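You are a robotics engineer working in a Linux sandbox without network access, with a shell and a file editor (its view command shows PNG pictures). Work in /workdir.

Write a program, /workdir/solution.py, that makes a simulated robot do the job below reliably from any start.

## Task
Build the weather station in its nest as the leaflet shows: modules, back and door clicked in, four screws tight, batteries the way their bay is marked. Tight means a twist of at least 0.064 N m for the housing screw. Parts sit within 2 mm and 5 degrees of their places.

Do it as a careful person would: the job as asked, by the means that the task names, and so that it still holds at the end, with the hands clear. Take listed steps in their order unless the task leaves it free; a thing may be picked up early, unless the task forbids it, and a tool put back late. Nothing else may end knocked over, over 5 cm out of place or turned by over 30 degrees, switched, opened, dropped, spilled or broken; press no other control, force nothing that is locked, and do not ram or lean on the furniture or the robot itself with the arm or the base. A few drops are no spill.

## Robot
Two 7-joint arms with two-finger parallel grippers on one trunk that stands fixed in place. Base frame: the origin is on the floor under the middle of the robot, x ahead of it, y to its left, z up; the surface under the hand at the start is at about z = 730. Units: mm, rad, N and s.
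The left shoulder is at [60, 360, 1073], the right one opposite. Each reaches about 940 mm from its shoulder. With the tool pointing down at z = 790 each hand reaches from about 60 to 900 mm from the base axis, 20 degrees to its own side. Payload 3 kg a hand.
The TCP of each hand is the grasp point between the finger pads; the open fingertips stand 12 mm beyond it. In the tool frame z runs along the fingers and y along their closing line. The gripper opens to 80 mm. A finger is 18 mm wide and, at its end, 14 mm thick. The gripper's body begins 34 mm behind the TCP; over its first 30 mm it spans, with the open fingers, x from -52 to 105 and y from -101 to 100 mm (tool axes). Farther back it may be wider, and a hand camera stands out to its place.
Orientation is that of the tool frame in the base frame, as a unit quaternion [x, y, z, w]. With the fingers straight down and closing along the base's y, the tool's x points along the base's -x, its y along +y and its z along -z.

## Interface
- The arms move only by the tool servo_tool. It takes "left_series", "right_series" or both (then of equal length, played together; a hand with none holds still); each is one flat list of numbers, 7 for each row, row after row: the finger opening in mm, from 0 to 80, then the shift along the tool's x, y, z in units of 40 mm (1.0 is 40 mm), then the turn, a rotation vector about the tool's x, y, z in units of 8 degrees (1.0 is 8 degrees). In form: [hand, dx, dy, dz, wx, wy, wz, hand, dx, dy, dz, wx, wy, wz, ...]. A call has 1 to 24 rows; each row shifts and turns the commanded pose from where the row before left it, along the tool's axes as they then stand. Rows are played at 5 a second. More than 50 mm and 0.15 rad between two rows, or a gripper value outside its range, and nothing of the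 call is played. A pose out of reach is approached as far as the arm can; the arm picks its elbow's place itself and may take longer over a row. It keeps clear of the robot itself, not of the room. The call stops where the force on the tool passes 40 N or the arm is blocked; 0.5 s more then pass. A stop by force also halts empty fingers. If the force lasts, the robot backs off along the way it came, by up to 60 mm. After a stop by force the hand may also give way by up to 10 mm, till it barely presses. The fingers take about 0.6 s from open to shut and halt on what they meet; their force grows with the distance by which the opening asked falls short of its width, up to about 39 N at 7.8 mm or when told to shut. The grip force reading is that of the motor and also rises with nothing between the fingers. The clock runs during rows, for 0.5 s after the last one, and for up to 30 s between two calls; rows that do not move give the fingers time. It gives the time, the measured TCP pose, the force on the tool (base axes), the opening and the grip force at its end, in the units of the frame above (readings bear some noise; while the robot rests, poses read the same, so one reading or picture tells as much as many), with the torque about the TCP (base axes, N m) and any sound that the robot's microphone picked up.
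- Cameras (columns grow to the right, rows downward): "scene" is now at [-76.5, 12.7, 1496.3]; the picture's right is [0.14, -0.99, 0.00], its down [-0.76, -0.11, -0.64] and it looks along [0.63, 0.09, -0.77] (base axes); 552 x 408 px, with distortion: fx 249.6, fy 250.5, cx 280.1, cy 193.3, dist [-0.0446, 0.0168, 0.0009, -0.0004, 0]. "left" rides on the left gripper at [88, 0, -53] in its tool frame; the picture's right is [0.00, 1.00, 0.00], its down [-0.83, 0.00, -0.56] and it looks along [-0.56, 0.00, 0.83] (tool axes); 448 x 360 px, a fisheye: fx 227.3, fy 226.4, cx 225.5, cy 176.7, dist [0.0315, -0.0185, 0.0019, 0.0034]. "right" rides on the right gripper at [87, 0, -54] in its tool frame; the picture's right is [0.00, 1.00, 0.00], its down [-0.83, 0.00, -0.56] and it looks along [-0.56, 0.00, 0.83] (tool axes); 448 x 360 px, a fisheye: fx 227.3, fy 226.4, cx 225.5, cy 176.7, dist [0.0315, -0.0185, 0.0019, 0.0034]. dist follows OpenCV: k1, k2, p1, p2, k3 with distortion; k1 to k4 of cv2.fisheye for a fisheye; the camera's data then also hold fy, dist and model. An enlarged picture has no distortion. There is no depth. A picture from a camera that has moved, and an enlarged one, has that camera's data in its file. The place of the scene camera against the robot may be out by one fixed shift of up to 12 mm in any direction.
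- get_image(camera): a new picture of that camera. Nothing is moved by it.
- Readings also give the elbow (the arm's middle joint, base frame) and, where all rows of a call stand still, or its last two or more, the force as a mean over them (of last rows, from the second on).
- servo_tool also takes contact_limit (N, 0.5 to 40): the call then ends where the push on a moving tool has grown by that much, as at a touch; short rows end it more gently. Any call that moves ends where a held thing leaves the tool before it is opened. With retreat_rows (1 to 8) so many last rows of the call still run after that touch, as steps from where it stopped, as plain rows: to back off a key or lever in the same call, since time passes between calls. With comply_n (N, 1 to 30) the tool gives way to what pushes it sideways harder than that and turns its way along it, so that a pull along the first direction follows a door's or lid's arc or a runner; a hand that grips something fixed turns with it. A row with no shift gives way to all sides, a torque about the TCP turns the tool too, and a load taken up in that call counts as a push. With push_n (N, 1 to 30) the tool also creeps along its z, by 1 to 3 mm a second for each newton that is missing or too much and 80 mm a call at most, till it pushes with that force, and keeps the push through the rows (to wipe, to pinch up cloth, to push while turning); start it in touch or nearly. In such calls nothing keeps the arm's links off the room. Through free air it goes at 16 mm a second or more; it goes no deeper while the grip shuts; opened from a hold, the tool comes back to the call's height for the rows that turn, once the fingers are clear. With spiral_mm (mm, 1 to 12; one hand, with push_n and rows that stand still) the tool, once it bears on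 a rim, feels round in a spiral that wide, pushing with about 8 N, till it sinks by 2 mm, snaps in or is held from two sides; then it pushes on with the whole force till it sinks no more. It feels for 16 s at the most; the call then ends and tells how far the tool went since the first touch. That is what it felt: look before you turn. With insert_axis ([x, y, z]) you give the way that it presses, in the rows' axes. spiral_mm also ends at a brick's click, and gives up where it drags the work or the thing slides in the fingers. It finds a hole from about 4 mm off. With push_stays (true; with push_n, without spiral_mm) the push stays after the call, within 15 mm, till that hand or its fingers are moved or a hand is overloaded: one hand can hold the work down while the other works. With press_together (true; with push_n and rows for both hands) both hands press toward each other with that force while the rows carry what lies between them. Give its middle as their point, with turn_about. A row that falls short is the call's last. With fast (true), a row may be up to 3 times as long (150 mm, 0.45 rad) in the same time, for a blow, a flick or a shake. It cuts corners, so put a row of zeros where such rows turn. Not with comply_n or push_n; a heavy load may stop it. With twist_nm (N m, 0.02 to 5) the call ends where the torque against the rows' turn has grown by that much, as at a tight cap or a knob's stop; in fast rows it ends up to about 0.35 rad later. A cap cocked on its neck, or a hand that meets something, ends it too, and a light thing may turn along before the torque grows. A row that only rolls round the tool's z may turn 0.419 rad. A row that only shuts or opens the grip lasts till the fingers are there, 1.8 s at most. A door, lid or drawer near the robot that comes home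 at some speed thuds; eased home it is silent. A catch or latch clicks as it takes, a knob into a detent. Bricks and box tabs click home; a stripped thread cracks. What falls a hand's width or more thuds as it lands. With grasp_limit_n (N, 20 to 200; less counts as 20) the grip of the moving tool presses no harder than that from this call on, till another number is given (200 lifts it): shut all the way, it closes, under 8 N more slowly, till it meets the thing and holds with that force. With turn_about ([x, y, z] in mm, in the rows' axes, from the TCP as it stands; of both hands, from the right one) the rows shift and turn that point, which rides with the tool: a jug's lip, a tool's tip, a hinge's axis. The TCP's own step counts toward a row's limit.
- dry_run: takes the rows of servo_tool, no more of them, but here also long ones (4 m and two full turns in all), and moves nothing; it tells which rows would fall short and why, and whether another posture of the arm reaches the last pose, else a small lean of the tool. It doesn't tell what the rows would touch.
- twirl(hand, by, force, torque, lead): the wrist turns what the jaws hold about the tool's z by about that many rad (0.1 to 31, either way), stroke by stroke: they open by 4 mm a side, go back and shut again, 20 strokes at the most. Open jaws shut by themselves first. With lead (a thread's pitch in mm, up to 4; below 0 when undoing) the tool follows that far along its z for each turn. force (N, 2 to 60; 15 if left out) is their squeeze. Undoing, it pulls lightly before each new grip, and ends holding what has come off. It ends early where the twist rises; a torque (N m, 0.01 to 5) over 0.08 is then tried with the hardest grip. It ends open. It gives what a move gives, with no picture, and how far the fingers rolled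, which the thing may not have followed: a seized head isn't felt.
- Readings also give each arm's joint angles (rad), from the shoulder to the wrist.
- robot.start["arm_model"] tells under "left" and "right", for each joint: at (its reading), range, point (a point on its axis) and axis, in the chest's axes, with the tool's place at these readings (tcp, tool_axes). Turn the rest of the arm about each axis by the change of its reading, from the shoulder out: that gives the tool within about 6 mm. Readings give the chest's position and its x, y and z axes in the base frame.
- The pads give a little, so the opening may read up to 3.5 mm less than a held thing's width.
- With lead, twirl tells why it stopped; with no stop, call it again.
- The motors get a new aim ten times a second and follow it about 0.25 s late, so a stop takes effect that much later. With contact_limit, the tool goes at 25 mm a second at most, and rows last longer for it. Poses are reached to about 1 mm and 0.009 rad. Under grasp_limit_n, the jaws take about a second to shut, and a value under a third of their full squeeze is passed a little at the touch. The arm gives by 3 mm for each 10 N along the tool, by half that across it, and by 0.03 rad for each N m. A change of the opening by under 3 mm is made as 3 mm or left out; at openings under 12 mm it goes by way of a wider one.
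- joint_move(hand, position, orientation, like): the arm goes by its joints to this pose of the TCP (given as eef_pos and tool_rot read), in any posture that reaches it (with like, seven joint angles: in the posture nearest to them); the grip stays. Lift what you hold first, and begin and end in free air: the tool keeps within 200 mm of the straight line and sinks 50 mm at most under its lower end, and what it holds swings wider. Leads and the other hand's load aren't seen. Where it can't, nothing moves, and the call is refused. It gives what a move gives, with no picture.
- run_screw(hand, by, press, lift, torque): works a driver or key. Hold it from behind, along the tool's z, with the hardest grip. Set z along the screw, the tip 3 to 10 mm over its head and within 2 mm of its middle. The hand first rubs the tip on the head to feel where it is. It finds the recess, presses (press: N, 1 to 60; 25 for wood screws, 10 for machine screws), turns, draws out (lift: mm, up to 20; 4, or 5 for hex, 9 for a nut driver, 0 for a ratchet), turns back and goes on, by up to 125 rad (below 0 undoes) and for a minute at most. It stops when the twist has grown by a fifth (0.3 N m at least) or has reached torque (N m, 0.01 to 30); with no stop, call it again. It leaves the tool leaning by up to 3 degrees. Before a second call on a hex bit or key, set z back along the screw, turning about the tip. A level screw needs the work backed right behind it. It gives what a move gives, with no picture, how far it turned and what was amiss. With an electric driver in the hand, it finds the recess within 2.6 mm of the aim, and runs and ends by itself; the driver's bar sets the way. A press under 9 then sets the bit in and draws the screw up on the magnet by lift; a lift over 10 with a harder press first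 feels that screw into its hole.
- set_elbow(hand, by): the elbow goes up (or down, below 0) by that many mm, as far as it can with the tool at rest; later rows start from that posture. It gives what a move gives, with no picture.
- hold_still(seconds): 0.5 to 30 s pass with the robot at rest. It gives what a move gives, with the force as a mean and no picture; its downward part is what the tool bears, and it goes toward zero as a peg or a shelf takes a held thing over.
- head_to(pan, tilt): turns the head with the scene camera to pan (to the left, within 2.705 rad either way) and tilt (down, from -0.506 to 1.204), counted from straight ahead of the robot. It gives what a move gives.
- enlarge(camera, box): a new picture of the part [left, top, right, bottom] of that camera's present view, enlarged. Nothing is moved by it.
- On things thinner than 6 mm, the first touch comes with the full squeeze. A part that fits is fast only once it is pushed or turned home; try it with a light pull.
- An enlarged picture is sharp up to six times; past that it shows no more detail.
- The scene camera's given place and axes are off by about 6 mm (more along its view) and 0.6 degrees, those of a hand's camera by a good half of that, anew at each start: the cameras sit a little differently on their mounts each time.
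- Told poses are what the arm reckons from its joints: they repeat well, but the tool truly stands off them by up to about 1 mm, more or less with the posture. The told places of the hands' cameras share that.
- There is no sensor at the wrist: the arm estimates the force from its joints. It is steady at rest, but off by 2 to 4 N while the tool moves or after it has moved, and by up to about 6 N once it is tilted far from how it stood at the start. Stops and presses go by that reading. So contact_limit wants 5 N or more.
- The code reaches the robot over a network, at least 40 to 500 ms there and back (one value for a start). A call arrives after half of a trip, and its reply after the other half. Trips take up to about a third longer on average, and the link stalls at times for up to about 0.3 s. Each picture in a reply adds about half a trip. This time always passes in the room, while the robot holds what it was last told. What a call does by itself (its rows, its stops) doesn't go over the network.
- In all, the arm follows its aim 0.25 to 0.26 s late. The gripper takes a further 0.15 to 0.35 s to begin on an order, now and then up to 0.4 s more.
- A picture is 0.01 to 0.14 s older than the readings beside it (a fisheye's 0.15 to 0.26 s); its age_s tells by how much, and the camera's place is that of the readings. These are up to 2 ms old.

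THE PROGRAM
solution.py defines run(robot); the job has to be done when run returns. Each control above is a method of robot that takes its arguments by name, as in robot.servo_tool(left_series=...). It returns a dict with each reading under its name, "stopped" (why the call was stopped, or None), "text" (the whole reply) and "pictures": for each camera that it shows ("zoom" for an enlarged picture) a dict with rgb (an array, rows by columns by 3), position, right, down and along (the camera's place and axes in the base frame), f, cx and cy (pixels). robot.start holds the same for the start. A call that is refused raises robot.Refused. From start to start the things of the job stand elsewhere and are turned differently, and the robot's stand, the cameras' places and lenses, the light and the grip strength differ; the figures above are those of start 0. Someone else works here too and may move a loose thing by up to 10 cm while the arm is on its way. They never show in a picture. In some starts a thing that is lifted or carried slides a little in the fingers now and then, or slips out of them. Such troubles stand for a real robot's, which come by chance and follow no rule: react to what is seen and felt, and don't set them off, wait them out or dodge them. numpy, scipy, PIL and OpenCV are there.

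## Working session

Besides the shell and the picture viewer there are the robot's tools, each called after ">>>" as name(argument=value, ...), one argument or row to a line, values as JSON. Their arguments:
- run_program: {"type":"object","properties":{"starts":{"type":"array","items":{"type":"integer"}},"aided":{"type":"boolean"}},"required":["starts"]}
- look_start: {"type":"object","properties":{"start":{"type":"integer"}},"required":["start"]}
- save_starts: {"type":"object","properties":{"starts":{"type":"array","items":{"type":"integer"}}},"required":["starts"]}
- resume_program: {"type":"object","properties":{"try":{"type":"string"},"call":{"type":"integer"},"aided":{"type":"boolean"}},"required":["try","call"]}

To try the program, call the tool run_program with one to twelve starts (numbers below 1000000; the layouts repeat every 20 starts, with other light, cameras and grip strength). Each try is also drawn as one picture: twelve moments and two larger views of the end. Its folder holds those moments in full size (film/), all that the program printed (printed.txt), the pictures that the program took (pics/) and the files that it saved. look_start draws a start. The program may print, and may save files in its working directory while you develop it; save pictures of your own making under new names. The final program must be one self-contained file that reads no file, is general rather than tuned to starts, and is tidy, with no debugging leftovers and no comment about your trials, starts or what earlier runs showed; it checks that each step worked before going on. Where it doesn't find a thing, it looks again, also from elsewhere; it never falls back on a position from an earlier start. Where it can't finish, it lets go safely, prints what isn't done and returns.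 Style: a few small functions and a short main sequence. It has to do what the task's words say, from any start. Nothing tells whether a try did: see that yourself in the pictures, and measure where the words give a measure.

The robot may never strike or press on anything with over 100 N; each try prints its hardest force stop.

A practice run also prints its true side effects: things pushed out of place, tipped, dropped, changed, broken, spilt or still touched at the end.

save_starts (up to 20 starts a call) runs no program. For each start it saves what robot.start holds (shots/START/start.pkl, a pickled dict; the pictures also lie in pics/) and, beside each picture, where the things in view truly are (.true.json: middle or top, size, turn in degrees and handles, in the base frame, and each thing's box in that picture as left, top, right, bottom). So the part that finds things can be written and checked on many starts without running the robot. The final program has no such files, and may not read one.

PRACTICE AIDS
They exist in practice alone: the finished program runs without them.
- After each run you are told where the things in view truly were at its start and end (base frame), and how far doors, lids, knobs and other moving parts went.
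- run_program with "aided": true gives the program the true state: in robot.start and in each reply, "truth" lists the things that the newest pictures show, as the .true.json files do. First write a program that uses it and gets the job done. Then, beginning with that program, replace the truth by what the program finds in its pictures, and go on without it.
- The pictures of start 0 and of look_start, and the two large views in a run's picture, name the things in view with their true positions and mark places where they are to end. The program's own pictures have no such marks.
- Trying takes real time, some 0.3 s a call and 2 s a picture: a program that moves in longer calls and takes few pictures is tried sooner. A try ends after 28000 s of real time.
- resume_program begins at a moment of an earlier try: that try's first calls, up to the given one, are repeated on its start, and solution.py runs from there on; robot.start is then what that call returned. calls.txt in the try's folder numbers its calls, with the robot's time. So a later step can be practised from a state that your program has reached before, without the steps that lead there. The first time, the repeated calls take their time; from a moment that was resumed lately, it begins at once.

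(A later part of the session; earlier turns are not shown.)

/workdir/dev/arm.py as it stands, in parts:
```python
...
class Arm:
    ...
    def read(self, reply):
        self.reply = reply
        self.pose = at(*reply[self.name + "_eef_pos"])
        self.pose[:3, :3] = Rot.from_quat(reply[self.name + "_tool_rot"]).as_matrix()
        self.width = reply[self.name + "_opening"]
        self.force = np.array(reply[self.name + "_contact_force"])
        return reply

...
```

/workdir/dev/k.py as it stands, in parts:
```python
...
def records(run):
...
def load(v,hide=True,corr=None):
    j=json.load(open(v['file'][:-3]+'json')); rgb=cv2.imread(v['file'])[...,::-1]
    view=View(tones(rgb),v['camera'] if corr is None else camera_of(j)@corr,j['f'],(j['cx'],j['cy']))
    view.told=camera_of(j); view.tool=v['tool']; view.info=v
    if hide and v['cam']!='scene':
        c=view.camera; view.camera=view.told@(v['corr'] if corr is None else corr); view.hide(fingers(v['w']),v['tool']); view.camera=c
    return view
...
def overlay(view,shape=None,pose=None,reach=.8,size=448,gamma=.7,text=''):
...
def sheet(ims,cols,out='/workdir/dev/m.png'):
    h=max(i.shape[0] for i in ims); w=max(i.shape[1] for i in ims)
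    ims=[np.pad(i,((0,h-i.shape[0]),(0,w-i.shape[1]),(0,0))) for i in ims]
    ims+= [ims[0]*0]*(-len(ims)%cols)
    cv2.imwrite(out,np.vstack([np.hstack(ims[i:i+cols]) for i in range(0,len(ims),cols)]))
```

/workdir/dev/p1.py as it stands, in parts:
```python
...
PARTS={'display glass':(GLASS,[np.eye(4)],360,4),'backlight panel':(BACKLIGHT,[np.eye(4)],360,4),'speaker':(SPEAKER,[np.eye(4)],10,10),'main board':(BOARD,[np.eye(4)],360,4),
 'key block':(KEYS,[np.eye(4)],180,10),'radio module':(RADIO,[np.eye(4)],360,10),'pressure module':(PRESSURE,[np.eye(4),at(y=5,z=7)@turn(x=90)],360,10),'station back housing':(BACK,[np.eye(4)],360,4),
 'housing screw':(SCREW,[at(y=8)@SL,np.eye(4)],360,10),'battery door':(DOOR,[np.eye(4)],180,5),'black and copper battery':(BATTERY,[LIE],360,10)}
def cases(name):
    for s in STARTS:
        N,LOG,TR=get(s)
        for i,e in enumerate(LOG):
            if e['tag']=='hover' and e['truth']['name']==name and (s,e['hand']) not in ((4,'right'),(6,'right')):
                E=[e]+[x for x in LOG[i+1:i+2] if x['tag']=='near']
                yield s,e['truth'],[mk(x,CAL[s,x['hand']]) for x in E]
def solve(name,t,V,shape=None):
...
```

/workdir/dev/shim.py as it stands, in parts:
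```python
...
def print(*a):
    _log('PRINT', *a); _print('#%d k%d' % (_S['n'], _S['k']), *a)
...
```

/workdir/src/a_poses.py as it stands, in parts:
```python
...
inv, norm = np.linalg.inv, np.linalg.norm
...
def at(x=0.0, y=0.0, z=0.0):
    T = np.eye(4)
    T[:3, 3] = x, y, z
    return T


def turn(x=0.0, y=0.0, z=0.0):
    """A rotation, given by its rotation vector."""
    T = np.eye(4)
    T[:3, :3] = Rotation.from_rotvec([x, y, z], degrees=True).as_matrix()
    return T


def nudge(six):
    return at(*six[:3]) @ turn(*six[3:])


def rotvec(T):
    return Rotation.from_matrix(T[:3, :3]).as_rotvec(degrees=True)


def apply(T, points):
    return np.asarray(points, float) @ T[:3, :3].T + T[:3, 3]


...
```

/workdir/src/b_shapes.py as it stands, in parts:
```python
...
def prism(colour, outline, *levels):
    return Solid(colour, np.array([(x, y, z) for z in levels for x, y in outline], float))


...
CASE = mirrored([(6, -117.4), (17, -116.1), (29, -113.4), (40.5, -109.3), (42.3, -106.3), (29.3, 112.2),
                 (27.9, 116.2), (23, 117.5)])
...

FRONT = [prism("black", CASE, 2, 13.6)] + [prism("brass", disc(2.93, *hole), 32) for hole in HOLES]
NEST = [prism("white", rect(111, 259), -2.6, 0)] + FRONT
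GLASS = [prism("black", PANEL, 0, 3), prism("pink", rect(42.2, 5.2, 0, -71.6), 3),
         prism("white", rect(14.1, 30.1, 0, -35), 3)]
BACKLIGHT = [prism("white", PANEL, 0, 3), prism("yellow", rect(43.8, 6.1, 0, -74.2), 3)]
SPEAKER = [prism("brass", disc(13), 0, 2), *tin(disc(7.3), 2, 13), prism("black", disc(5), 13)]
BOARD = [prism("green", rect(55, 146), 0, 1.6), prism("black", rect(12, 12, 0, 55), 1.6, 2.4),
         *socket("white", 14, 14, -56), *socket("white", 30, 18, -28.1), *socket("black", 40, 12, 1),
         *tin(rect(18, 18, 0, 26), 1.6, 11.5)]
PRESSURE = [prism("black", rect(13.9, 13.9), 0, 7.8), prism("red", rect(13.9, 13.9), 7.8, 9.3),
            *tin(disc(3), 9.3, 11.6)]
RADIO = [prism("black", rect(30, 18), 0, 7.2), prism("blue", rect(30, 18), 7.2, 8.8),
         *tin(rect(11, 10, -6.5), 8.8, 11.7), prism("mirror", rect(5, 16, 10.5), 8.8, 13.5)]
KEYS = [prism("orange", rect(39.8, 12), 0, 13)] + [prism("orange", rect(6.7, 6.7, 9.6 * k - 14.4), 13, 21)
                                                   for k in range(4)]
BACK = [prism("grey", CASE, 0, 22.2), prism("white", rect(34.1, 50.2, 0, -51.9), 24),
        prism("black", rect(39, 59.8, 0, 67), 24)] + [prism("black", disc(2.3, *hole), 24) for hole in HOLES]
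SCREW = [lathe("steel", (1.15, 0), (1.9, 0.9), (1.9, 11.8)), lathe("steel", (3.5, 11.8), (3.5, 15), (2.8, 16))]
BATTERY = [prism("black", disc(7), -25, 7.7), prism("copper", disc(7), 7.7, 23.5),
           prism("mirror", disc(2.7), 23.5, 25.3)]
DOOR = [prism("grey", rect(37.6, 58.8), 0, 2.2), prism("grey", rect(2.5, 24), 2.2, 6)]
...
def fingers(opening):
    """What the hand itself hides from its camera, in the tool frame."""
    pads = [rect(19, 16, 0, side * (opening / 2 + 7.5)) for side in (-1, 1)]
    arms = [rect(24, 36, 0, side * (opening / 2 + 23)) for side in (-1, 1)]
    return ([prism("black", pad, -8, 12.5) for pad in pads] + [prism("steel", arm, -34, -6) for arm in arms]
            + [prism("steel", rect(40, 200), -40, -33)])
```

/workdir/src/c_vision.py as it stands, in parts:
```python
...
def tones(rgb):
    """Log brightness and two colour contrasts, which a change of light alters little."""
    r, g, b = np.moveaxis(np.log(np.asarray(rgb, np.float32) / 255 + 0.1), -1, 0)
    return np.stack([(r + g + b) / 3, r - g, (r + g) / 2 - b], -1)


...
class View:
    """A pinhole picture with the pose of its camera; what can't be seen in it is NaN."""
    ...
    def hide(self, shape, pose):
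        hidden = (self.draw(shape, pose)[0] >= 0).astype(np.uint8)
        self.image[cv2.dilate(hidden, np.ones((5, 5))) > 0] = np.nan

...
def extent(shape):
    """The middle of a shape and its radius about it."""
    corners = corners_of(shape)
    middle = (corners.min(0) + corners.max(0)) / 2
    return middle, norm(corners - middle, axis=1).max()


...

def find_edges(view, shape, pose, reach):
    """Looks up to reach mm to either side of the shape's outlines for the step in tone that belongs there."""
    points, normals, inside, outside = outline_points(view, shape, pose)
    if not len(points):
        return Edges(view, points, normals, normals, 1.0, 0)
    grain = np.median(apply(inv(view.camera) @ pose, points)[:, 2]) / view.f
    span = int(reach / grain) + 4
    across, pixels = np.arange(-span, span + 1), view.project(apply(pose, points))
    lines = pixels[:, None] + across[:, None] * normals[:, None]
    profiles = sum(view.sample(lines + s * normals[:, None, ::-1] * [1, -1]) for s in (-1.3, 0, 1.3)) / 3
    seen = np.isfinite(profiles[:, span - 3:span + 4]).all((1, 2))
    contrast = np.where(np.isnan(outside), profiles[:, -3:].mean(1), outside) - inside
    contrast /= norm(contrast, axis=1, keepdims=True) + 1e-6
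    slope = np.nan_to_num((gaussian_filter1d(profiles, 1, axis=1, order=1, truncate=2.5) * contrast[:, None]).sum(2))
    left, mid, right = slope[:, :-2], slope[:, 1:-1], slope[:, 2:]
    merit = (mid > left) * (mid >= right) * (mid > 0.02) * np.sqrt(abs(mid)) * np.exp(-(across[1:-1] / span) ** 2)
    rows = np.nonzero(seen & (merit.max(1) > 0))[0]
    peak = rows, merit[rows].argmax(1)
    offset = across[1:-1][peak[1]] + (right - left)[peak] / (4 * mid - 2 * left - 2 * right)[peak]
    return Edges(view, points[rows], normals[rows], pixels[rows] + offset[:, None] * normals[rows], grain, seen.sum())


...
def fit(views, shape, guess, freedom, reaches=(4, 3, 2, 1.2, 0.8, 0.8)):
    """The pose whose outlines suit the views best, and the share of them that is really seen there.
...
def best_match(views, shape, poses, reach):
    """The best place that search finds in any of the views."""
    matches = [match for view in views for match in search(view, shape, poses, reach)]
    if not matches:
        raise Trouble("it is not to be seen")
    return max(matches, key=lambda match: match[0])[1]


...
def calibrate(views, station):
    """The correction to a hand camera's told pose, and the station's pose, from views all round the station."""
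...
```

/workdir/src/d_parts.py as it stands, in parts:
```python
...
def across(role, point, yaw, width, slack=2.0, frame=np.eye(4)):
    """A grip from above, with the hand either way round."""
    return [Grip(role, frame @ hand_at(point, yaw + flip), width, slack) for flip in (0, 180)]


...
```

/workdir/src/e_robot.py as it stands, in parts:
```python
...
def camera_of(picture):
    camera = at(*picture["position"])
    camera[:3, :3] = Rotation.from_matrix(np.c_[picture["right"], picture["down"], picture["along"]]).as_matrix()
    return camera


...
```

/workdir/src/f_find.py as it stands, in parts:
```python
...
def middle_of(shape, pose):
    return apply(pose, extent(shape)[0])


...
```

View /workdir/dev/m.png

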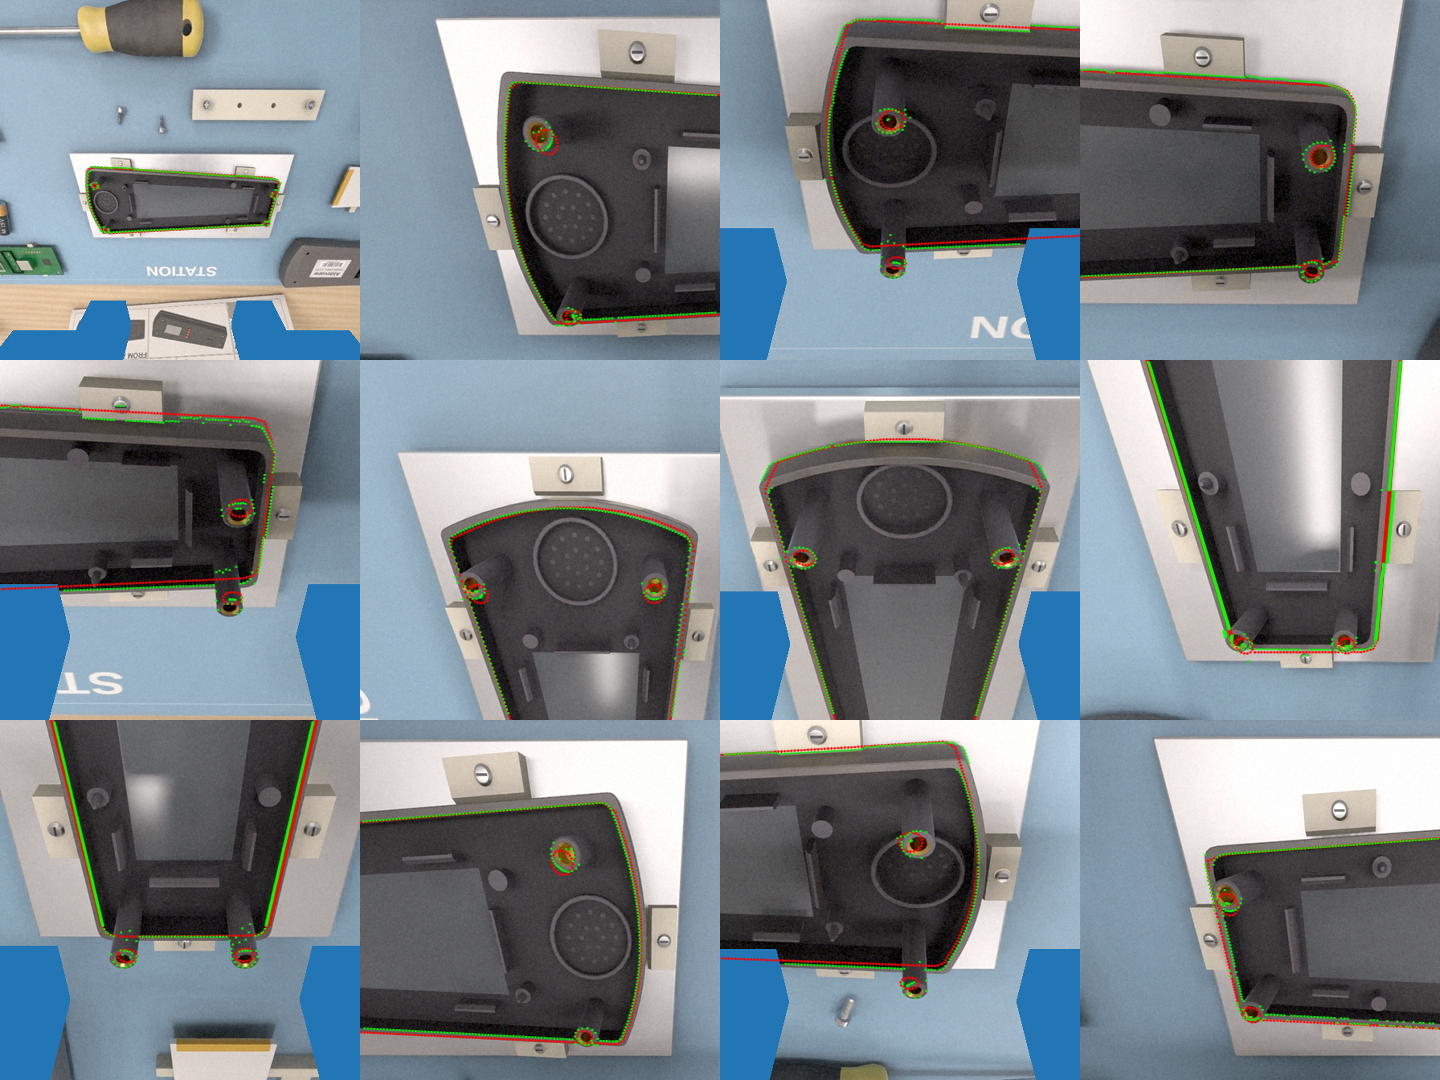

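```bash
cd /workdir/dev && cat > b5.py <<'E'
from k import *
import k
D,REF=pickle.load(open('b3.pkl','rb'))
r=[r for r in records('045_start13') if r['who']=='cal'][1]
V=[load(v,corr=np.eye(4)) for v in r['views'][:13]]
st=best_match(V[:1],NEST,[at(15,-12,0)@r['guess']@turn(z=y+1) for y in range(-6,7,2)],60)
ls=k.least_squares
def L(*a,**kw):
    r=ls(*a,**kw); print(r.x,r.nfev,r.status); return r
k.least_squares=L
sheet([overlay(v,FRONT,r['guess'],12,448) for v in V[:6]],3)
c,st=calibrate(V,st); print(c[:3,3],rotvec(c),st[:3,3],REF[13,'right'][0][:3,3])
E
python3 b5.py
```

```text
[ 0.05  1.65 -3.   -1.49 -0.17 -0.12  5.22 -0.85 -0.    0.01  0.09 -0.81] 8 0
[ 0.04  1.99 -3.45 -1.37 -0.14 -0.1   4.77 -0.71 -0.    0.01  0.08 -0.94] 8 0
[-0.25  8.53  0.7  -0.43  0.22 -0.86  8.02 -0.16 -0.   -0.22  0.38 -0.08] 8 0
[-2.11  7.16 -2.31  0.07  0.2  -1.29  3.34 -2.96 -0.   -0.14  0.05  0.36] 8 0
[ 0.06 14.24  6.21 -0.69  0.19 -0.51 16.74  0.14 -0.    0.42  0.35 -0.4 ] 8 0
[ 0.41  6.95  0.86 -0.63  0.19 -0.42  7.59  0.8  -0.    0.53  0.17 -0.46] 8 0
[ 1.16  1.76 -2.02 -0.81  0.15 -0.43  2.31  1.56 -0.    0.38  0.63 -0.56] 8 0
[-0.45 -0.63 -3.65 -0.68  0.09 -0.38 -1.18  0.06  0.    0.31  0.39 -0.49] 8 0
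[-0.14 -1.51 -6.24 -0.84 -0.06 -0.12 -1.92  0.19 -0.   -0.47  0.4  -1.11] 8 0
[-0.24 -0.75 -6.71 -0.69  0.05 -0.03 -2.16  0.44 -0.   -0.41  0.13 -1.05] 8 0
[-0.06 -1.14 -6.12 -0.75 -0.04 -0.21 -1.89  0.49 -0.   -0.68  0.45 -1.14] 8 0
[-0.06 -0.43 -6.53 -0.59  0.01 -0.05 -2.17  0.56 -0.   -0.49  0.27 -1.01] 8 0
[-0.01 -1.5  -5.96 -0.81 -0.04 -0.32 -1.96  0.4  -0.   -0.54  0.39 -1.06] 8 0
[ 0.04 -0.61 -6.26 -0.57  0.01 -0.12 -2.36  0.48 -0.   -0.26  0.32 -0.89] 8 0
[-0.23 -0.3  -6.34 -0.5   0.08  0.07 -2.41  0.56 -0.   -0.19  0.36 -0.85] 8 0
[-0.18 -0.12 -6.54 -0.49  0.09  0.12 -2.39  0.62 -0.   -0.16  0.17 -0.83] 8 0
[-0.17 -0.07 -6.58 -0.48  0.09  0.14 -2.37  0.64 -0.   -0.14  0.1  -0.82] 8 0
[-0.18  0.02 -6.59 -0.44  0.11  0.14 -2.35  0.68 -0.   -0.1   0.06 -0.81] 8 0
[-0.18  0.02 -6.59] [-0.44  0.11  0.14] [567.73 126.54 745.  ] [ 0.03 -0.49 -1.11]
```

View /workdir/dev/m.png

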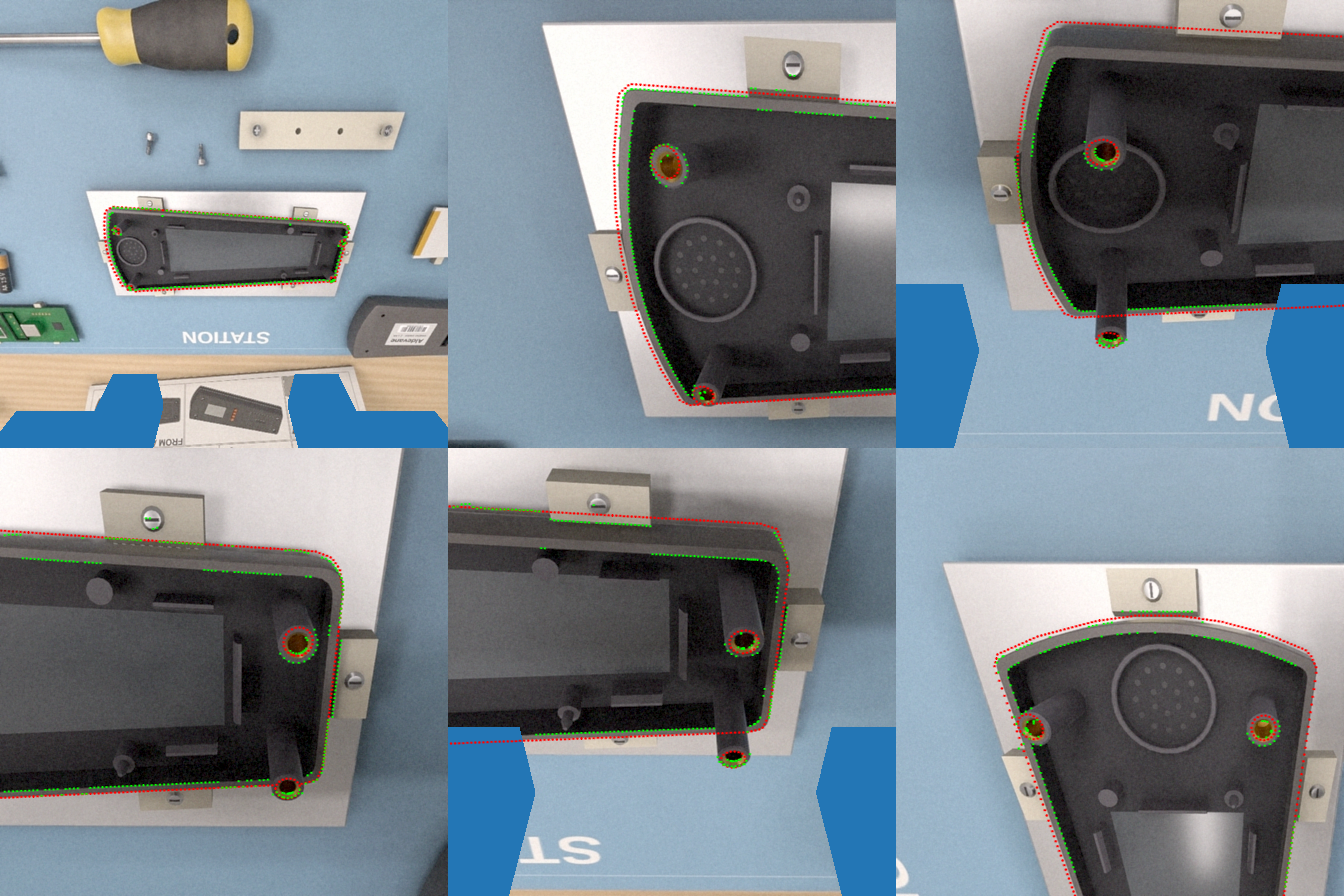

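```bash
cd /workdir/dev && cat p1.py p2.py c2.py gather.py; ls *.pkl
```

```text
from refine import *
import time,collections
CAL=pickle.load(open('cal.pkl','rb'))
LIE=at(z=7.1)@turn(x=90); SL=at(z=1.6)@turn(x=80)
PARTS={'display glass':(GLASS,[np.eye(4)],360,4),'backlight panel':(BACKLIGHT,[np.eye(4)],360,4),'speaker':(SPEAKER,[np.eye(4)],10,10),'main board':(BOARD,[np.eye(4)],360,4),
 'key block':(KEYS,[np.eye(4)],180,10),'radio module':(RADIO,[np.eye(4)],360,10),'pressure module':(PRESSURE,[np.eye(4),at(y=5,z=7)@turn(x=90)],360,10),'station back housing':(BACK,[np.eye(4)],360,4),
 'housing screw':(SCREW,[at(y=8)@SL,np.eye(4)],360,10),'battery door':(DOOR,[np.eye(4)],180,5),'black and copper battery':(BATTERY,[LIE],360,10)}
def cases(name):
    for s in STARTS:
        N,LOG,TR=get(s)
        for i,e in enumerate(LOG):
            if e['tag']=='hover' and e['truth']['name']==name and (s,e['hand']) not in ((4,'right'),(6,'right')):
                E=[e]+[x for x in LOG[i+1:i+2] if x['tag']=='near']
                yield s,e['truth'],[mk(x,CAL[s,x['hand']]) for x in E]
def solve(name,t,V,shape=None):
    sh,rests,period,st=PARTS[name]; sh=shape or sh
    c=np.array(t['centre']); z=t['foot_top_z'][0]+2
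    res=[]
    for r in rests:
        res+=search(V[0],sh,[at(c[0],c[1],z)@turn(z=y)@r for y in range(0,period,st)],12)
    if not res: return 0,None,0
    sc,T=max(res,key=lambda x:x[0])
    T,q=fit(V,sh,T,np.array([5,5,3,2,2,8]))
    return sc,T,q
if __name__=='__main__':
    ims=[]; col=collections.defaultdict(list)
    for name in PARTS:
        out=[];t0=time.time();n=0
        for s,t,V in cases(name):
            sc,T,q=solve(name,t,V); sh=PARTS[name][0]
            if T is None: out.append('%d:none'%s); continue
            d=apply(T,extent(sh)[0])-t['centre']
            out.append('%d:%.2f/%.2f'%(s,sc,q)+('!' if norm(d[:2])>3 else ''))
            if q>.5:
              for v in V:
                idx=v.draw(sh,T)[0]
                for k,so in enumerate(sh):
                    m=cv2.erode((idx==k).astype(np.uint8),np.ones((3,3)))>0; px=v.image[m]; px=px[np.isfinite(px[:,0])]
                    if len(px)>10: col[name,so.colour].append(np.median(px,0))
            if n==0: ims.append(overlay(V[-1],sh,T,size=336))
            n+=1
        print(name,' '.join(out[:12]),'%.2fs'%((time.time()-t0)/max(n,1)))
    for k,v in col.items(): print(k[0][:12],k[1],np.median(v,0),np.std(v,0),'nom',tones(COLOURS[k[1]]))
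    sheet(ims,4)
from p1 import *
import sys
M={}
M['display glass']=(lambda d:[prism('black',mirrored([(d['w0'],-d['l']),(d['w1'],d['l'])]),0,d['h']),prism('pink',rect(d['pw'],d['pl'],0,d['py']),d['h']),prism('white',rect(d['lw'],d['ll'],0,d['ly']),d['h'])],dict(w0=24.8,w1=17.3,l=77,h=3,pw=42,pl=5.5,py=-71.5,lw=14.6,ll=30,ly=-35))
M['backlight panel']=(lambda d:[prism('white',mirrored([(d['w0'],-d['l']),(d['w1'],d['l'])]),0,d['h']),prism('yellow',rect(d['pw'],d['pl'],0,d['py']),d['h'])],dict(w0=24.8,w1=17.3,l=77,h=3,pw=43.4,pl=5.7,py=-74.1))
M['speaker']=(lambda d:[prism('brass',disc(d['r']),0,d['h']),*tin(disc(d['rb']),d['h'],d['hb']),prism('black',disc(d['rc']),d['hb'])],dict(r=13,h=2.2,rb=7,hb=13.4,rc=5.2))
def sock(c,w,l,y,t,h):
    return [prism(c,x,1.6,h) for x in [rect(w+1+2*t,t,0,y+s*(l/2+.5+t/2)) for s in(-1,1)]+[rect(t,l+1+2*t,s*(w/2+.5+t/2),y) for s in (-1,1)]]
M['main board']=(lambda d:[prism('green',rect(d['w'],d['l']),0,1.6),prism('black',rect(d['cw'],d['cw'],d['cx'],d['cy']),1.6,d['ch']),*sock('white',d['a'],d['a'],d['y0'],d['t'],d['h']),*sock('white',d['b'],d['c'],d['y1'],d['t'],d['h']),*sock('black',d['d'],d['e'],d['y2'],d['t'],d['h']),*tin(rect(d['tw'],d['tw'],d['tx'],d['ty']),1.6,d['th'])],dict(w=55,l=146,cw=12,cx=0,cy=55,ch=3,a=14,b=30,c=18,d=40,e=12,y0=-55.8,y1=-27.9,y2=1,t=1.5,h=5.6,tw=18,tx=0,ty=26,th=12))
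M['key block']=(lambda d:[prism('orange',rect(d['w'],d['l']),0,d['h'])]+[prism('orange',rect(d['kw'],d['kl'],x*d['p']),d['h'],d['kh']) for x in (-1.5,-.5,.5,1.5)],dict(w=40,l=12,h=13,kw=7,kl=7,p=9.5,kh=21))
M['radio module']=(lambda d:[prism('black',rect(d['w'],d['l']),0,d['h0']),prism('blue',rect(d['w'],d['l']),d['h0'],d['h1']),*tin(rect(d['cw'],d['cl'],d['cx']),d['h1'],d['ch']),prism('mirror',rect(5,16,10.5),9,13.5)],dict(w=30,l=18,h0=7.4,h1=9,cw=11,cl=11,cx=-6,ch=12))
M['pressure module']=(lambda d:[prism('black',rect(d['w'],d['w']),0,d['h0']),prism('red',rect(d['w'],d['w']),d['h0'],d['h1']),*tin(disc(d['r']),d['h1'],d['ch'])],dict(w=14,h0=7.7,h1=9.3,r=3,ch=12.3))
M['station back housing']=(lambda d:[prism('grey',mirrored([(d['x%d'%i],d['y%d'%i]) for i in range(6)]),0,d['h']),prism('white',rect(d['lw'],d['ll'],0,d['ly']),24),prism('black',rect(d['rw'],d['rl'],0,d['ry']),24)]+[prism('black',disc(d['r'],*h),24) for h in HOLES],dict(h=23,lw=34,ll=50,ly=-52.3,rw=38.8,rl=59.7,ry=66.7,r=2.3,**{k+str(i):v for i,p in enumerate([(10,-117.4),(35.8,-112.9),(42,-107.4),(29.4,109.3),(28.7,114.7),(22.7,117.1)]) for k,v in zip('xy',p)}))
M['housing screw']=(lambda d:[lathe('steel',(d['rt'],0),(d['r'],d['z0']),(d['r'],d['z1'])),lathe('steel',(d['R'],d['z1']),(d['R'],d['z2']),(d['R2'],d['z3']))],dict(rt=1.2,r=2,z0=1,z1=11.5,R=3.5,z2=15,R2=2.8,z3=16))
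M['battery door']=(lambda d:[prism('grey',rect(d['w'],d['l']),0,d['h'])],dict(w=37.5,l=58.5,h=2.3))
M['black and copper battery']=(lambda d:[prism('black',disc(d['r']),-25,d['z0']),prism('copper',disc(d['r']),d['z0'],d['z1']),lathe('steel',(d['r'],d['z1']),(d['r']-.5,d['z2'])),prism('mirror',disc(2.7),d['z2'],25.3)],dict(r=7.1,z0=8,z1=23,z2=23.8))
ims=[]
for name,(make,d) in M.items():
    if len(sys.argv)>1 and not any(a in name for a in sys.argv[1:]): continue
    d0=dict(d); C=[(s,t,V,solve(name,t,V,make(d))[1]) for s,t,V in cases(name) if t['tilt'] in (0,80) or 'batt' in name]
    C=[c for c in C if c[3] is not None and norm((apply(c[3],extent(make(d))[0])-c[1]['centre'])[:2])<3]
    for it,reach in enumerate((1.5,1,.8,.8)):
        items=[];Q=[];sh=make(d)
        for i,(s,t,V,T) in enumerate(C):
            T,q=fit(V,sh,T,np.array([5,5,2,1,1,8]),(1.5,.8,.8)); C[i]=(s,t,V,T); Q.append(q); pv=at(*apply(T,extent(sh)[0]))
            items.append(([(find_edges(v,sh,T,reach),'a',lambda x,T=T,pv=pv:(pv@nudge(x)@inv(pv)@T,None)) for v in V],[5,5,2,.3,.3,8]))
        d,sd,m=step(lambda d:{'a':make(d)},d,{},items,reach,d0)
    print(name,'med %.3f'%m,'q',np.array(Q)[:10],'dz %.1f'%np.median([apply(c[3],np.vstack([s.corners for s in sh]))[:,2].min()-c[1]['foot_top_z'][0] for c in C]),'\n   ',' '.join('%s=%.2f'%(k,d[k])+('?' if sd[k]>.2 else '') for k in d))
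    ims.append(overlay(C[1][2][-1],make(d),C[1][3],size=336))
sheet(ims,4)
from refine import *
import v as V
def make(d):
    case=mirrored([(d['x%d'%i],d['y%d'%i]) for i in range(6)])
    holes=[(-d['hx0'],d['hy0']),(d['hx0'],d['hy0']),(-d['hx1'],d['hy1']),(d['hx1'],d['hy1'])]
    front=[prism('black',case,d['zb'],d['zt'])]+[prism('brass',disc(d['r'],*h),d['zi']) for h in holes]
    return dict(N=[prism('white',rect(d['pw'],d['pl']),d['pz'],0)]+front,
      P=[Solid('black',np.array([(9,y,z) for y in (-d['fy'],d['fy']) for z in (d['fz0'],d['fz1'])])),prism('black',rect(9+d['bx'],2*d['by'],(9-d['bx'])/2),d['fz0'])])
d=dict(pw=110,pl=258,pz=-7,zb=1,zt=14,r=2.95,zi=32,hx0=28,hy0=-96,hx1=18,hy1=106,fy=8,fz0=-5,fz1=11.5,bx=9,by=7)
for i,(x,y) in enumerate([(10,-117.3),(36,-113),(41.8,-107),(29.3,109),(27.5,114.5),(22,117.2)]): d['x%d'%i]=x; d['y%d'%i]=y
d0=dict(d); sig=dict.fromkeys(d,2.)
SETS=[]
for s in STARTS:
    N,LOG,TR=get(s)
    for h in ('left','right'): SETS.append((s,h,N,[e for e in LOG if e['tag'] in('nest','pad') and e['hand']==h]))
for it in range(5):
    S=make(d); V.NEST,V.PADS=S['N'],S['P']; items=[]; ims=[]; CAL={}
    for s,h,N,E in SETS:
        sights=[(mk(e,hide=e['tag']=='nest'),None if e['tag']=='nest' else e['pose']) for e in E]
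        D,T=calibrate(sights,at(*N)); obs=[]; CAL[s,h]=D
        reach=(2,1.5,1,.8,.8)[it]
        for v,tool in sights:
            e=find_edges(v,S['N' if tool is None else 'P'],T if tool is None else tool,reach)
            obs.append((e,'N' if tool is None else 'P',(lambda x,v=v,tool=tool,T=T:(T@nudge(x[6:]) if tool is None else tool,v.camera@nudge(x[:6])))))
        items.append((obs,[4,4,4,.4,.4,.4,20,20,1,.3,.3,10]))
        if it==4:
            print(s,h[0],D[:3,3],rotvec(D),T[:3,3]-N,rotvec(T),' '.join('%.2f'%((abs(e.misfit(*f(np.zeros(12))))<.25+e.grain/2).sum()/e.sought) for e,_,f in obs))
            if (s,h) in ((0,'left'),(5,'right')): ims+=[overlay(v,S['N' if t is None else 'P'],T if t is None else t) for v,t in sights[1:]]
    d,sd,m=step(make,d,sig,items,reach,d0); print(it,'med %.3f'%m)
print(' '.join('%s=%.2f(%.2f)'%(k,d[k],sd[k]) for k in d)); sheet(ims,3); pickle.dump(CAL,open('cal.pkl','wb'))
import pickle
LOG=[]
def zoom(H,pt,half,tag,truth=None):
    c=np.array([87,0,-54]); d=apply(inv(H.pose),pt)-c
    x,y,z=d@[0,1,0],d@[-.828,0,-.56],d@[-.56,0,.828]
    r=np.hypot(x,y)+1e-9; th=np.arctan2(r,z); th=th*(1+.0315*th**2-.0185*th**4)
    u,v=225.5+227.3*th*x/r,176.7+226.4*th*y/r
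    h=227*np.arctan(half/np.linalg.norm(d))
    b=[int(max(0,u-h)),int(max(0,v-h)),int(min(448,u+h)),int(min(360,v+h))]
    r=H.robot.enlarge(camera=H.name,box=b)
    LOG.append(dict(tag=tag,hand=H.name,pic=r['pictures']['zoom'],pose=H.pose,w=H.width,truth=truth,box=b))
    return r
def run(robot):
    L,A=Arm(robot,'left'),Arm(robot,'right')
    tr=list(robot.start['truth'])
    g=[t for t in tr if t['name']=='display glass'][0]['centre']
    N=np.array([g[0]+102,g[1]-275,745.])
    def go(H,p,yaw=0):
        for lean in (0,5,10,15,20,25):
            d=(np.array(p)-H.shoulder)*[1,1,0]; d/=norm(d)
            T=at(*p)@turn(*np.cross(d,[0,0,1])*lean)@turn(z=yaw)@DOWN
            if H.stretch(T)<700: break
        try: H.move(T)
        except Trouble as e: print('trouble',e,p,H.stretch(T),H.reply['text'][-300:])
    for H in (L,A): zoom(H,apply(H.pose,[-30,0,250]),420,'start')
    for H,O,sg in ((L,A,1),(A,L,-1)):
        go(O,[400,-sg*450,1000])
        for yaw,dz,dx in ((0,220,0),(0,100,-20),(-sg*80,150,0)):
            go(H,N+[dx,sg*20,dz],yaw)
            zoom(H,N+[0,0,20],135,'nest')
        go(H,N+[-60,0,110]); H.grip(0); H.move(H.aim)
        zoom(H,apply(H.pose,[0,0,2]),20,'pad'); H.grip(80)
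        for c in ([[0,290],[-100,0]] if sg>0 else [[0,-290],[0,-50]]):
            go(H,N+[c[0],c[1],230 if c[0]==0 else 120]); r=zoom(H,N+[*c,0],260 if c[0]==0 else 170,'survey'); tr+=r.get('truth',[])
        done=[]
        for t in tr:
            left=t['name'] in('display glass','backlight panel','station back housing','housing screw')
            if left!=(sg>0) or any(w in t['name'] for w in('rest','rack','cradle','driver','front','nest','kit','leaflet')): continue
            if any(norm(np.array(t['centre'])-c)<3 for c in done) or t['name'] not in ('display glass','backlight panel','station back housing','housing screw','speaker','main board','key block','radio module','pressure module','battery door','black and copper battery'): continue
            c=np.array(t['centre']); done.append(c); half=norm(t['size'])/2
            go(H,c+[0,0,120]); zoom(H,c,half+20,'hover',t)
            if c[0]<N[0]+110:
                go(H,c+[0,0,45]); zoom(H,c,half+8,'near',t); go(H,c+[0,0,90])
    pickle.dump((N,LOG,tr),open('log.pkl','wb'))
b1.pkl
b3.pkl
cal.pkl
```

```bash
cd /workdir/dev && cat >> k.py <<'E'
def mk(e,D=np.eye(4),hide=True):
    p=e['pic']; v=View(tones(p['rgb']),camera_of(p)@D,p['f'],(p['cx'],p['cy']))
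    if hide: v.hide(fingers(e['w']),e['pose'])
    return v
E
sed -i 's/^from refine import \*/from refine import *\nfrom data import */' p1.py
cat > reg0.py <<'E'
from p1 import *
C=[]
for name in PARTS:
    n=0
    for s,t,V in cases(name):
        if s not in (0,2,5,8,13,18) or (name=='housing screw' and n>=10): continue
        sc,T,q=solve(name,t,V)
        if T is None or norm((apply(T,extent(PARTS[name][0])[0])-t['centre'])[:2])>3: continue
        n+=1; C.append((name,[(v.image.astype(np.float16),v.camera,v.f,v.centre) for v in V],T))
D,REF=pickle.load(open('b3.pkl','rb'))
for s in [0,4,6,8,13,21]:
    for r in records(f'045_start{s}'):
        if r['who']=='cal':
            c,th=REF[s,r['views'][0]['cam']]; k=1+4*(len(C)%3)
            C.append(('front',[(v.image.astype(np.float16),v.camera,v.f,v.centre) for v in [load(v,corr=c) for v in r['views'][k:k+4]]],th[0][1]@at(y=-.2)))
pickle.dump(C,open('reg.pkl','wb')); print(len(C))
E
python3 reg0.py
cat > reg.py <<'E'
from k import *
import collections,time
SH={'front':FRONT,'display glass':GLASS,'backlight panel':BACKLIGHT,'speaker':SPEAKER,'main board':BOARD,'key block':KEYS,'radio module':RADIO,'pressure module':PRESSURE,'station back housing':BACK,'housing screw':SCREW,'battery door':DOOR,'black and copper battery':BATTERY}
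rng=np.random.default_rng(1); O=collections.defaultdict(list); t0=time.time()
for name,V,T in pickle.load(open('reg.pkl','rb')):
    if len(sys.argv)>1 and not any(a in name for a in sys.argv[1:]): continue
    V=[View(v[0].astype(np.float32),*v[1:]) for v in V]; sh=SH[name]; m=middle_of(sh,T); big=extent(sh)[1]>45
    fr=np.array([3,3,1.5,.2,.2,1]) if name=='front' else np.array([3,3,2,1.5,1.5,4])
    T0,q0=fit(V,sh,T,fr,(1.2,.8,.8))
    for i in range(4):
        six=rng.normal(size=6)*[1.8,1.8,1,0,0,.6 if big else 3]
        P,q=fit(V,sh,at(*m)@nudge(six)@at(*-m)@T0,fr)
        O[name].append((norm(middle_of(sh,P)-middle_of(sh,T0)),q0,q,norm(middle_of(sh,T)-middle_of(sh,T0))))
for n,o in O.items():
    o=np.array(o); print('%-26s n%d bad %d  med %.2f  q0 %.2f min %.2f  qbad %s drift %.2f'%(n,len(o),(o[:,0]>.6).sum(),np.median(o[:,0]),np.median(o[:,1]),o[:,1].min(),o[o[:,0]>.6,2][:6],np.median(o[:,3])))
print('%.0f s'%(time.time()-t0))
E
python3 reg.py
```

```text
88
display glass              n24 bad 3  med 0.04  q0 0.71 min 0.54  qbad [0.49 0.71 0.71] drift 0.02
backlight panel            n24 bad 0  med 0.02  q0 0.89 min 0.86  qbad [] drift 0.01
speaker                    n24 bad 4  med 0.08  q0 0.68 min 0.35  qbad [0.36 0.37 0.36 0.36] drift 0.21
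main board                 n24 bad 0  med 0.02  q0 0.84 min 0.71  qbad [] drift 0.02
key block                  n24 bad 1  med 0.05  q0 0.92 min 0.60  qbad [0.51] drift 0.04
radio module               n24 bad 5  med 0.39  q0 0.84 min 0.37  qbad [0.49 0.44 0.43 0.98 0.55] drift 0.47
pressure module            n24 bad 3  med 0.05  q0 0.88 min 0.65  qbad [0.44 0.41 0.34] drift 0.04
station back housing       n24 bad 1  med 0.01  q0 0.78 min 0.76  qbad [0.75] drift 0.01
housing screw              n40 bad 19  med 0.27  q0 0.67 min 0.43  qbad [0.33 0.41 0.38 0.28 0.72 0.15] drift 0.03
battery door               n24 bad 0  med 0.02  q0 0.90 min 0.84  qbad [] drift 0.02
black and copper battery   n48 bad 8  med 0.08  q0 0.65 min 0.32  qbad [0.47 0.35 0.6  0.61 0.44 0.3 ] drift 0.10
front                      n48 bad 41  med 2.53  q0 0.72 min 0.64  qbad [0.61 0.77 0.78 0.8  0.6  0.44] drift 0.10
38 s
```

```bash
cd /workdir && python3 - <<'E'
p='src/c_vision.py'; s=open(p).read()
s=s.replace('''    merit = (mid > left) * (mid >= right) * (mid > 0.02) * np.sqrt(abs(mid)) * np.exp(-(across[1:-1] / span) ** 2)
''','''    foreign = np.nan_to_num(norm(np.roll(profiles, 3, axis=1) - inside[:, None], axis=2), nan=1)
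    trust = np.exp(-(across / span) ** 2) / (1 + (foreign / SG) ** 2)
    merit = (mid > left) * (mid >= right) * (mid > 0.02) * np.sqrt(abs(mid)) * trust[:, 1:-1]
''')
s=s.replace('def find_edges','import os; SG=float(os.environ.get("SG",.6))\ndef find_edges')
open(p,'w').write(s)
p='src/b_shapes.py'; s=open(p).read()
s=s.replace('FRONT = [prism("black", CASE, 2, 13.6)]','FRONT = [prism("grey", CASE, 2, 13.6)]')
open(p,'w').write(s)
E
cd dev; (SG=0.8 python3 reg.py > /tmp/a.txt &  SG=0.4 python3 reg.py > /tmp/b.txt; wait); cat /tmp/a.txt /tmp/b.txt
```

```text
display glass              n24 bad 8  med 0.04  q0 0.71 min 0.54  qbad [0.75 0.74 0.74 0.74 0.49 0.72] drift 0.02
backlight panel            n24 bad 0  med 0.02  q0 0.89 min 0.86  qbad [] drift 0.01
speaker                    n24 bad 4  med 0.07  q0 0.68 min 0.35  qbad [0.36 0.37 0.36 0.36] drift 0.20
main board                 n24 bad 0  med 0.02  q0 0.84 min 0.71  qbad [] drift 0.02
key block                  n24 bad 2  med 0.06  q0 0.87 min 0.60  qbad [0.51 0.46] drift 0.08
radio module               n24 bad 4  med 0.34  q0 0.84 min 0.35  qbad [0.43 0.98 0.36 0.55] drift 0.47
pressure module            n24 bad 2  med 0.05  q0 0.88 min 0.58  qbad [0.38 0.35] drift 0.04
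station back housing       n24 bad 1  med 0.01  q0 0.78 min 0.75  qbad [0.75] drift 0.02
housing screw              n40 bad 20  med 1.21  q0 0.64 min 0.42  qbad [0.43 0.43 0.39 0.31 0.65 0.57] drift 0.06
battery door               n24 bad 0  med 0.02  q0 0.86 min 0.84  qbad [] drift 0.02
black and copper battery   n48 bad 6  med 0.08  q0 0.64 min 0.32  qbad [0.46 0.6  0.6  0.41 0.25 0.25] drift 0.10
front                      n48 bad 9  med 0.02  q0 0.73 min 0.63  qbad [0.53 0.76 0.89 0.48 0.53 0.4 ] drift 0.11
51 s
display glass              n24 bad 9  med 0.04  q0 0.71 min 0.54  qbad [0.75 0.75 0.75 0.75 0.5  0.73] drift 0.02
backlight panel            n24 bad 0  med 0.02  q0 0.89 min 0.86  qbad [] drift 0.02
speaker                    n24 bad 4  med 0.08  q0 0.67 min 0.36  qbad [0.36 0.37 0.36 0.36] drift 0.18
main board                 n24 bad 0  med 0.02  q0 0.84 min 0.71  qbad [] drift 0.02
key block                  n24 bad 1  med 0.06  q0 0.86 min 0.60  qbad [0.48] drift 0.07
radio module               n24 bad 4  med 0.34  q0 0.84 min 0.35  qbad [0.42 0.44 0.98 0.55] drift 0.47
pressure module            n24 bad 1  med 0.05  q0 0.86 min 0.58  qbad [0.34] drift 0.06
station back housing       n24 bad 0  med 0.01  q0 0.78 min 0.75  qbad [] drift 0.01
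housing screw              n40 bad 21  med 1.28  q0 0.63 min 0.42  qbad [0.37 0.41 0.37 0.36 0.52 0.42] drift 0.05
battery door               n24 bad 0  med 0.04  q0 0.84 min 0.82  qbad [] drift 0.06
black and copper battery   n48 bad 9  med 0.07  q0 0.64 min 0.32  qbad [0.46 0.51 0.49 0.59 0.6  0.4 ] drift 0.08
front                      n48 bad 4  med 0.02  q0 0.72 min 0.64  qbad [0.77 0.77 0.48 0.5 ] drift 0.11
49 s
```

```bash
cd /workdir/dev && python3 - <<'E'
s=open('reg.py').read()
s=s.replace("        O[name].append(","""        if norm(middle_of(sh,P)-middle_of(sh,T0))>.6 and os.environ.get('SHOW') and shown[name]<int(os.environ['SHOW']) and last is not V:
            shown[name]+=1; last=V; print(name,six,middle_of(sh,P)-middle_of(sh,T0),rotvec(P@inv(T0)),q0,q); ims+=[overlay(v,sh,p,size=340,text='%.2f'%qq) for v in V[-2:] for p,qq in ((T0,q0),(P,q))]+[np.zeros((340,340,3),np.uint8)]*(2*(len(V)==1))
        O[name].append(""").replace("t0=time.time()","t0=time.time(); ims=[]; shown=collections.Counter(); last=None")
s+="if ims: sheet(ims,4)\n"
open('reg.py','w').write(s)
E
SG=.5 SHOW=2 python3 reg.py glass front
```

```text
display glass [ 0.62  1.48  0.33 -0.    0.    0.27] [ 1.28 -0.06 -0.52] [-0.3   3.07 -1.75] 0.543859649122807 0.7504424778761062
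display glass [-4.88 -3.4  -0.17 -0.    0.    0.13] [-1.27 -0.01  0.17] [ 0.05 -1.73  1.85] 0.716390423572744 0.4981684981684982
front [-2.12  0.29 -2.14 -0.    0.   -0.14] [-1.41 -0.02 -2.83] [-0.07 -0.04  0.04] 0.7282430213464697 0.8762575452716298
front [ 1.73 -4.88  0.04 -0.    0.    0.1 ] [ 2.18 -0.81 -1.93] [-0.04 -0.05 -0.03] 0.672962226640159 0.48129423660262893
display glass              n24 bad 8  med 0.04  q0 0.71 min 0.54  qbad [0.75 0.75 0.75 0.75 0.5  0.73] drift 0.02
front                      n48 bad 2  med 0.02  q0 0.73 min 0.64  qbad [0.88 0.48] drift 0.11
15 s
```

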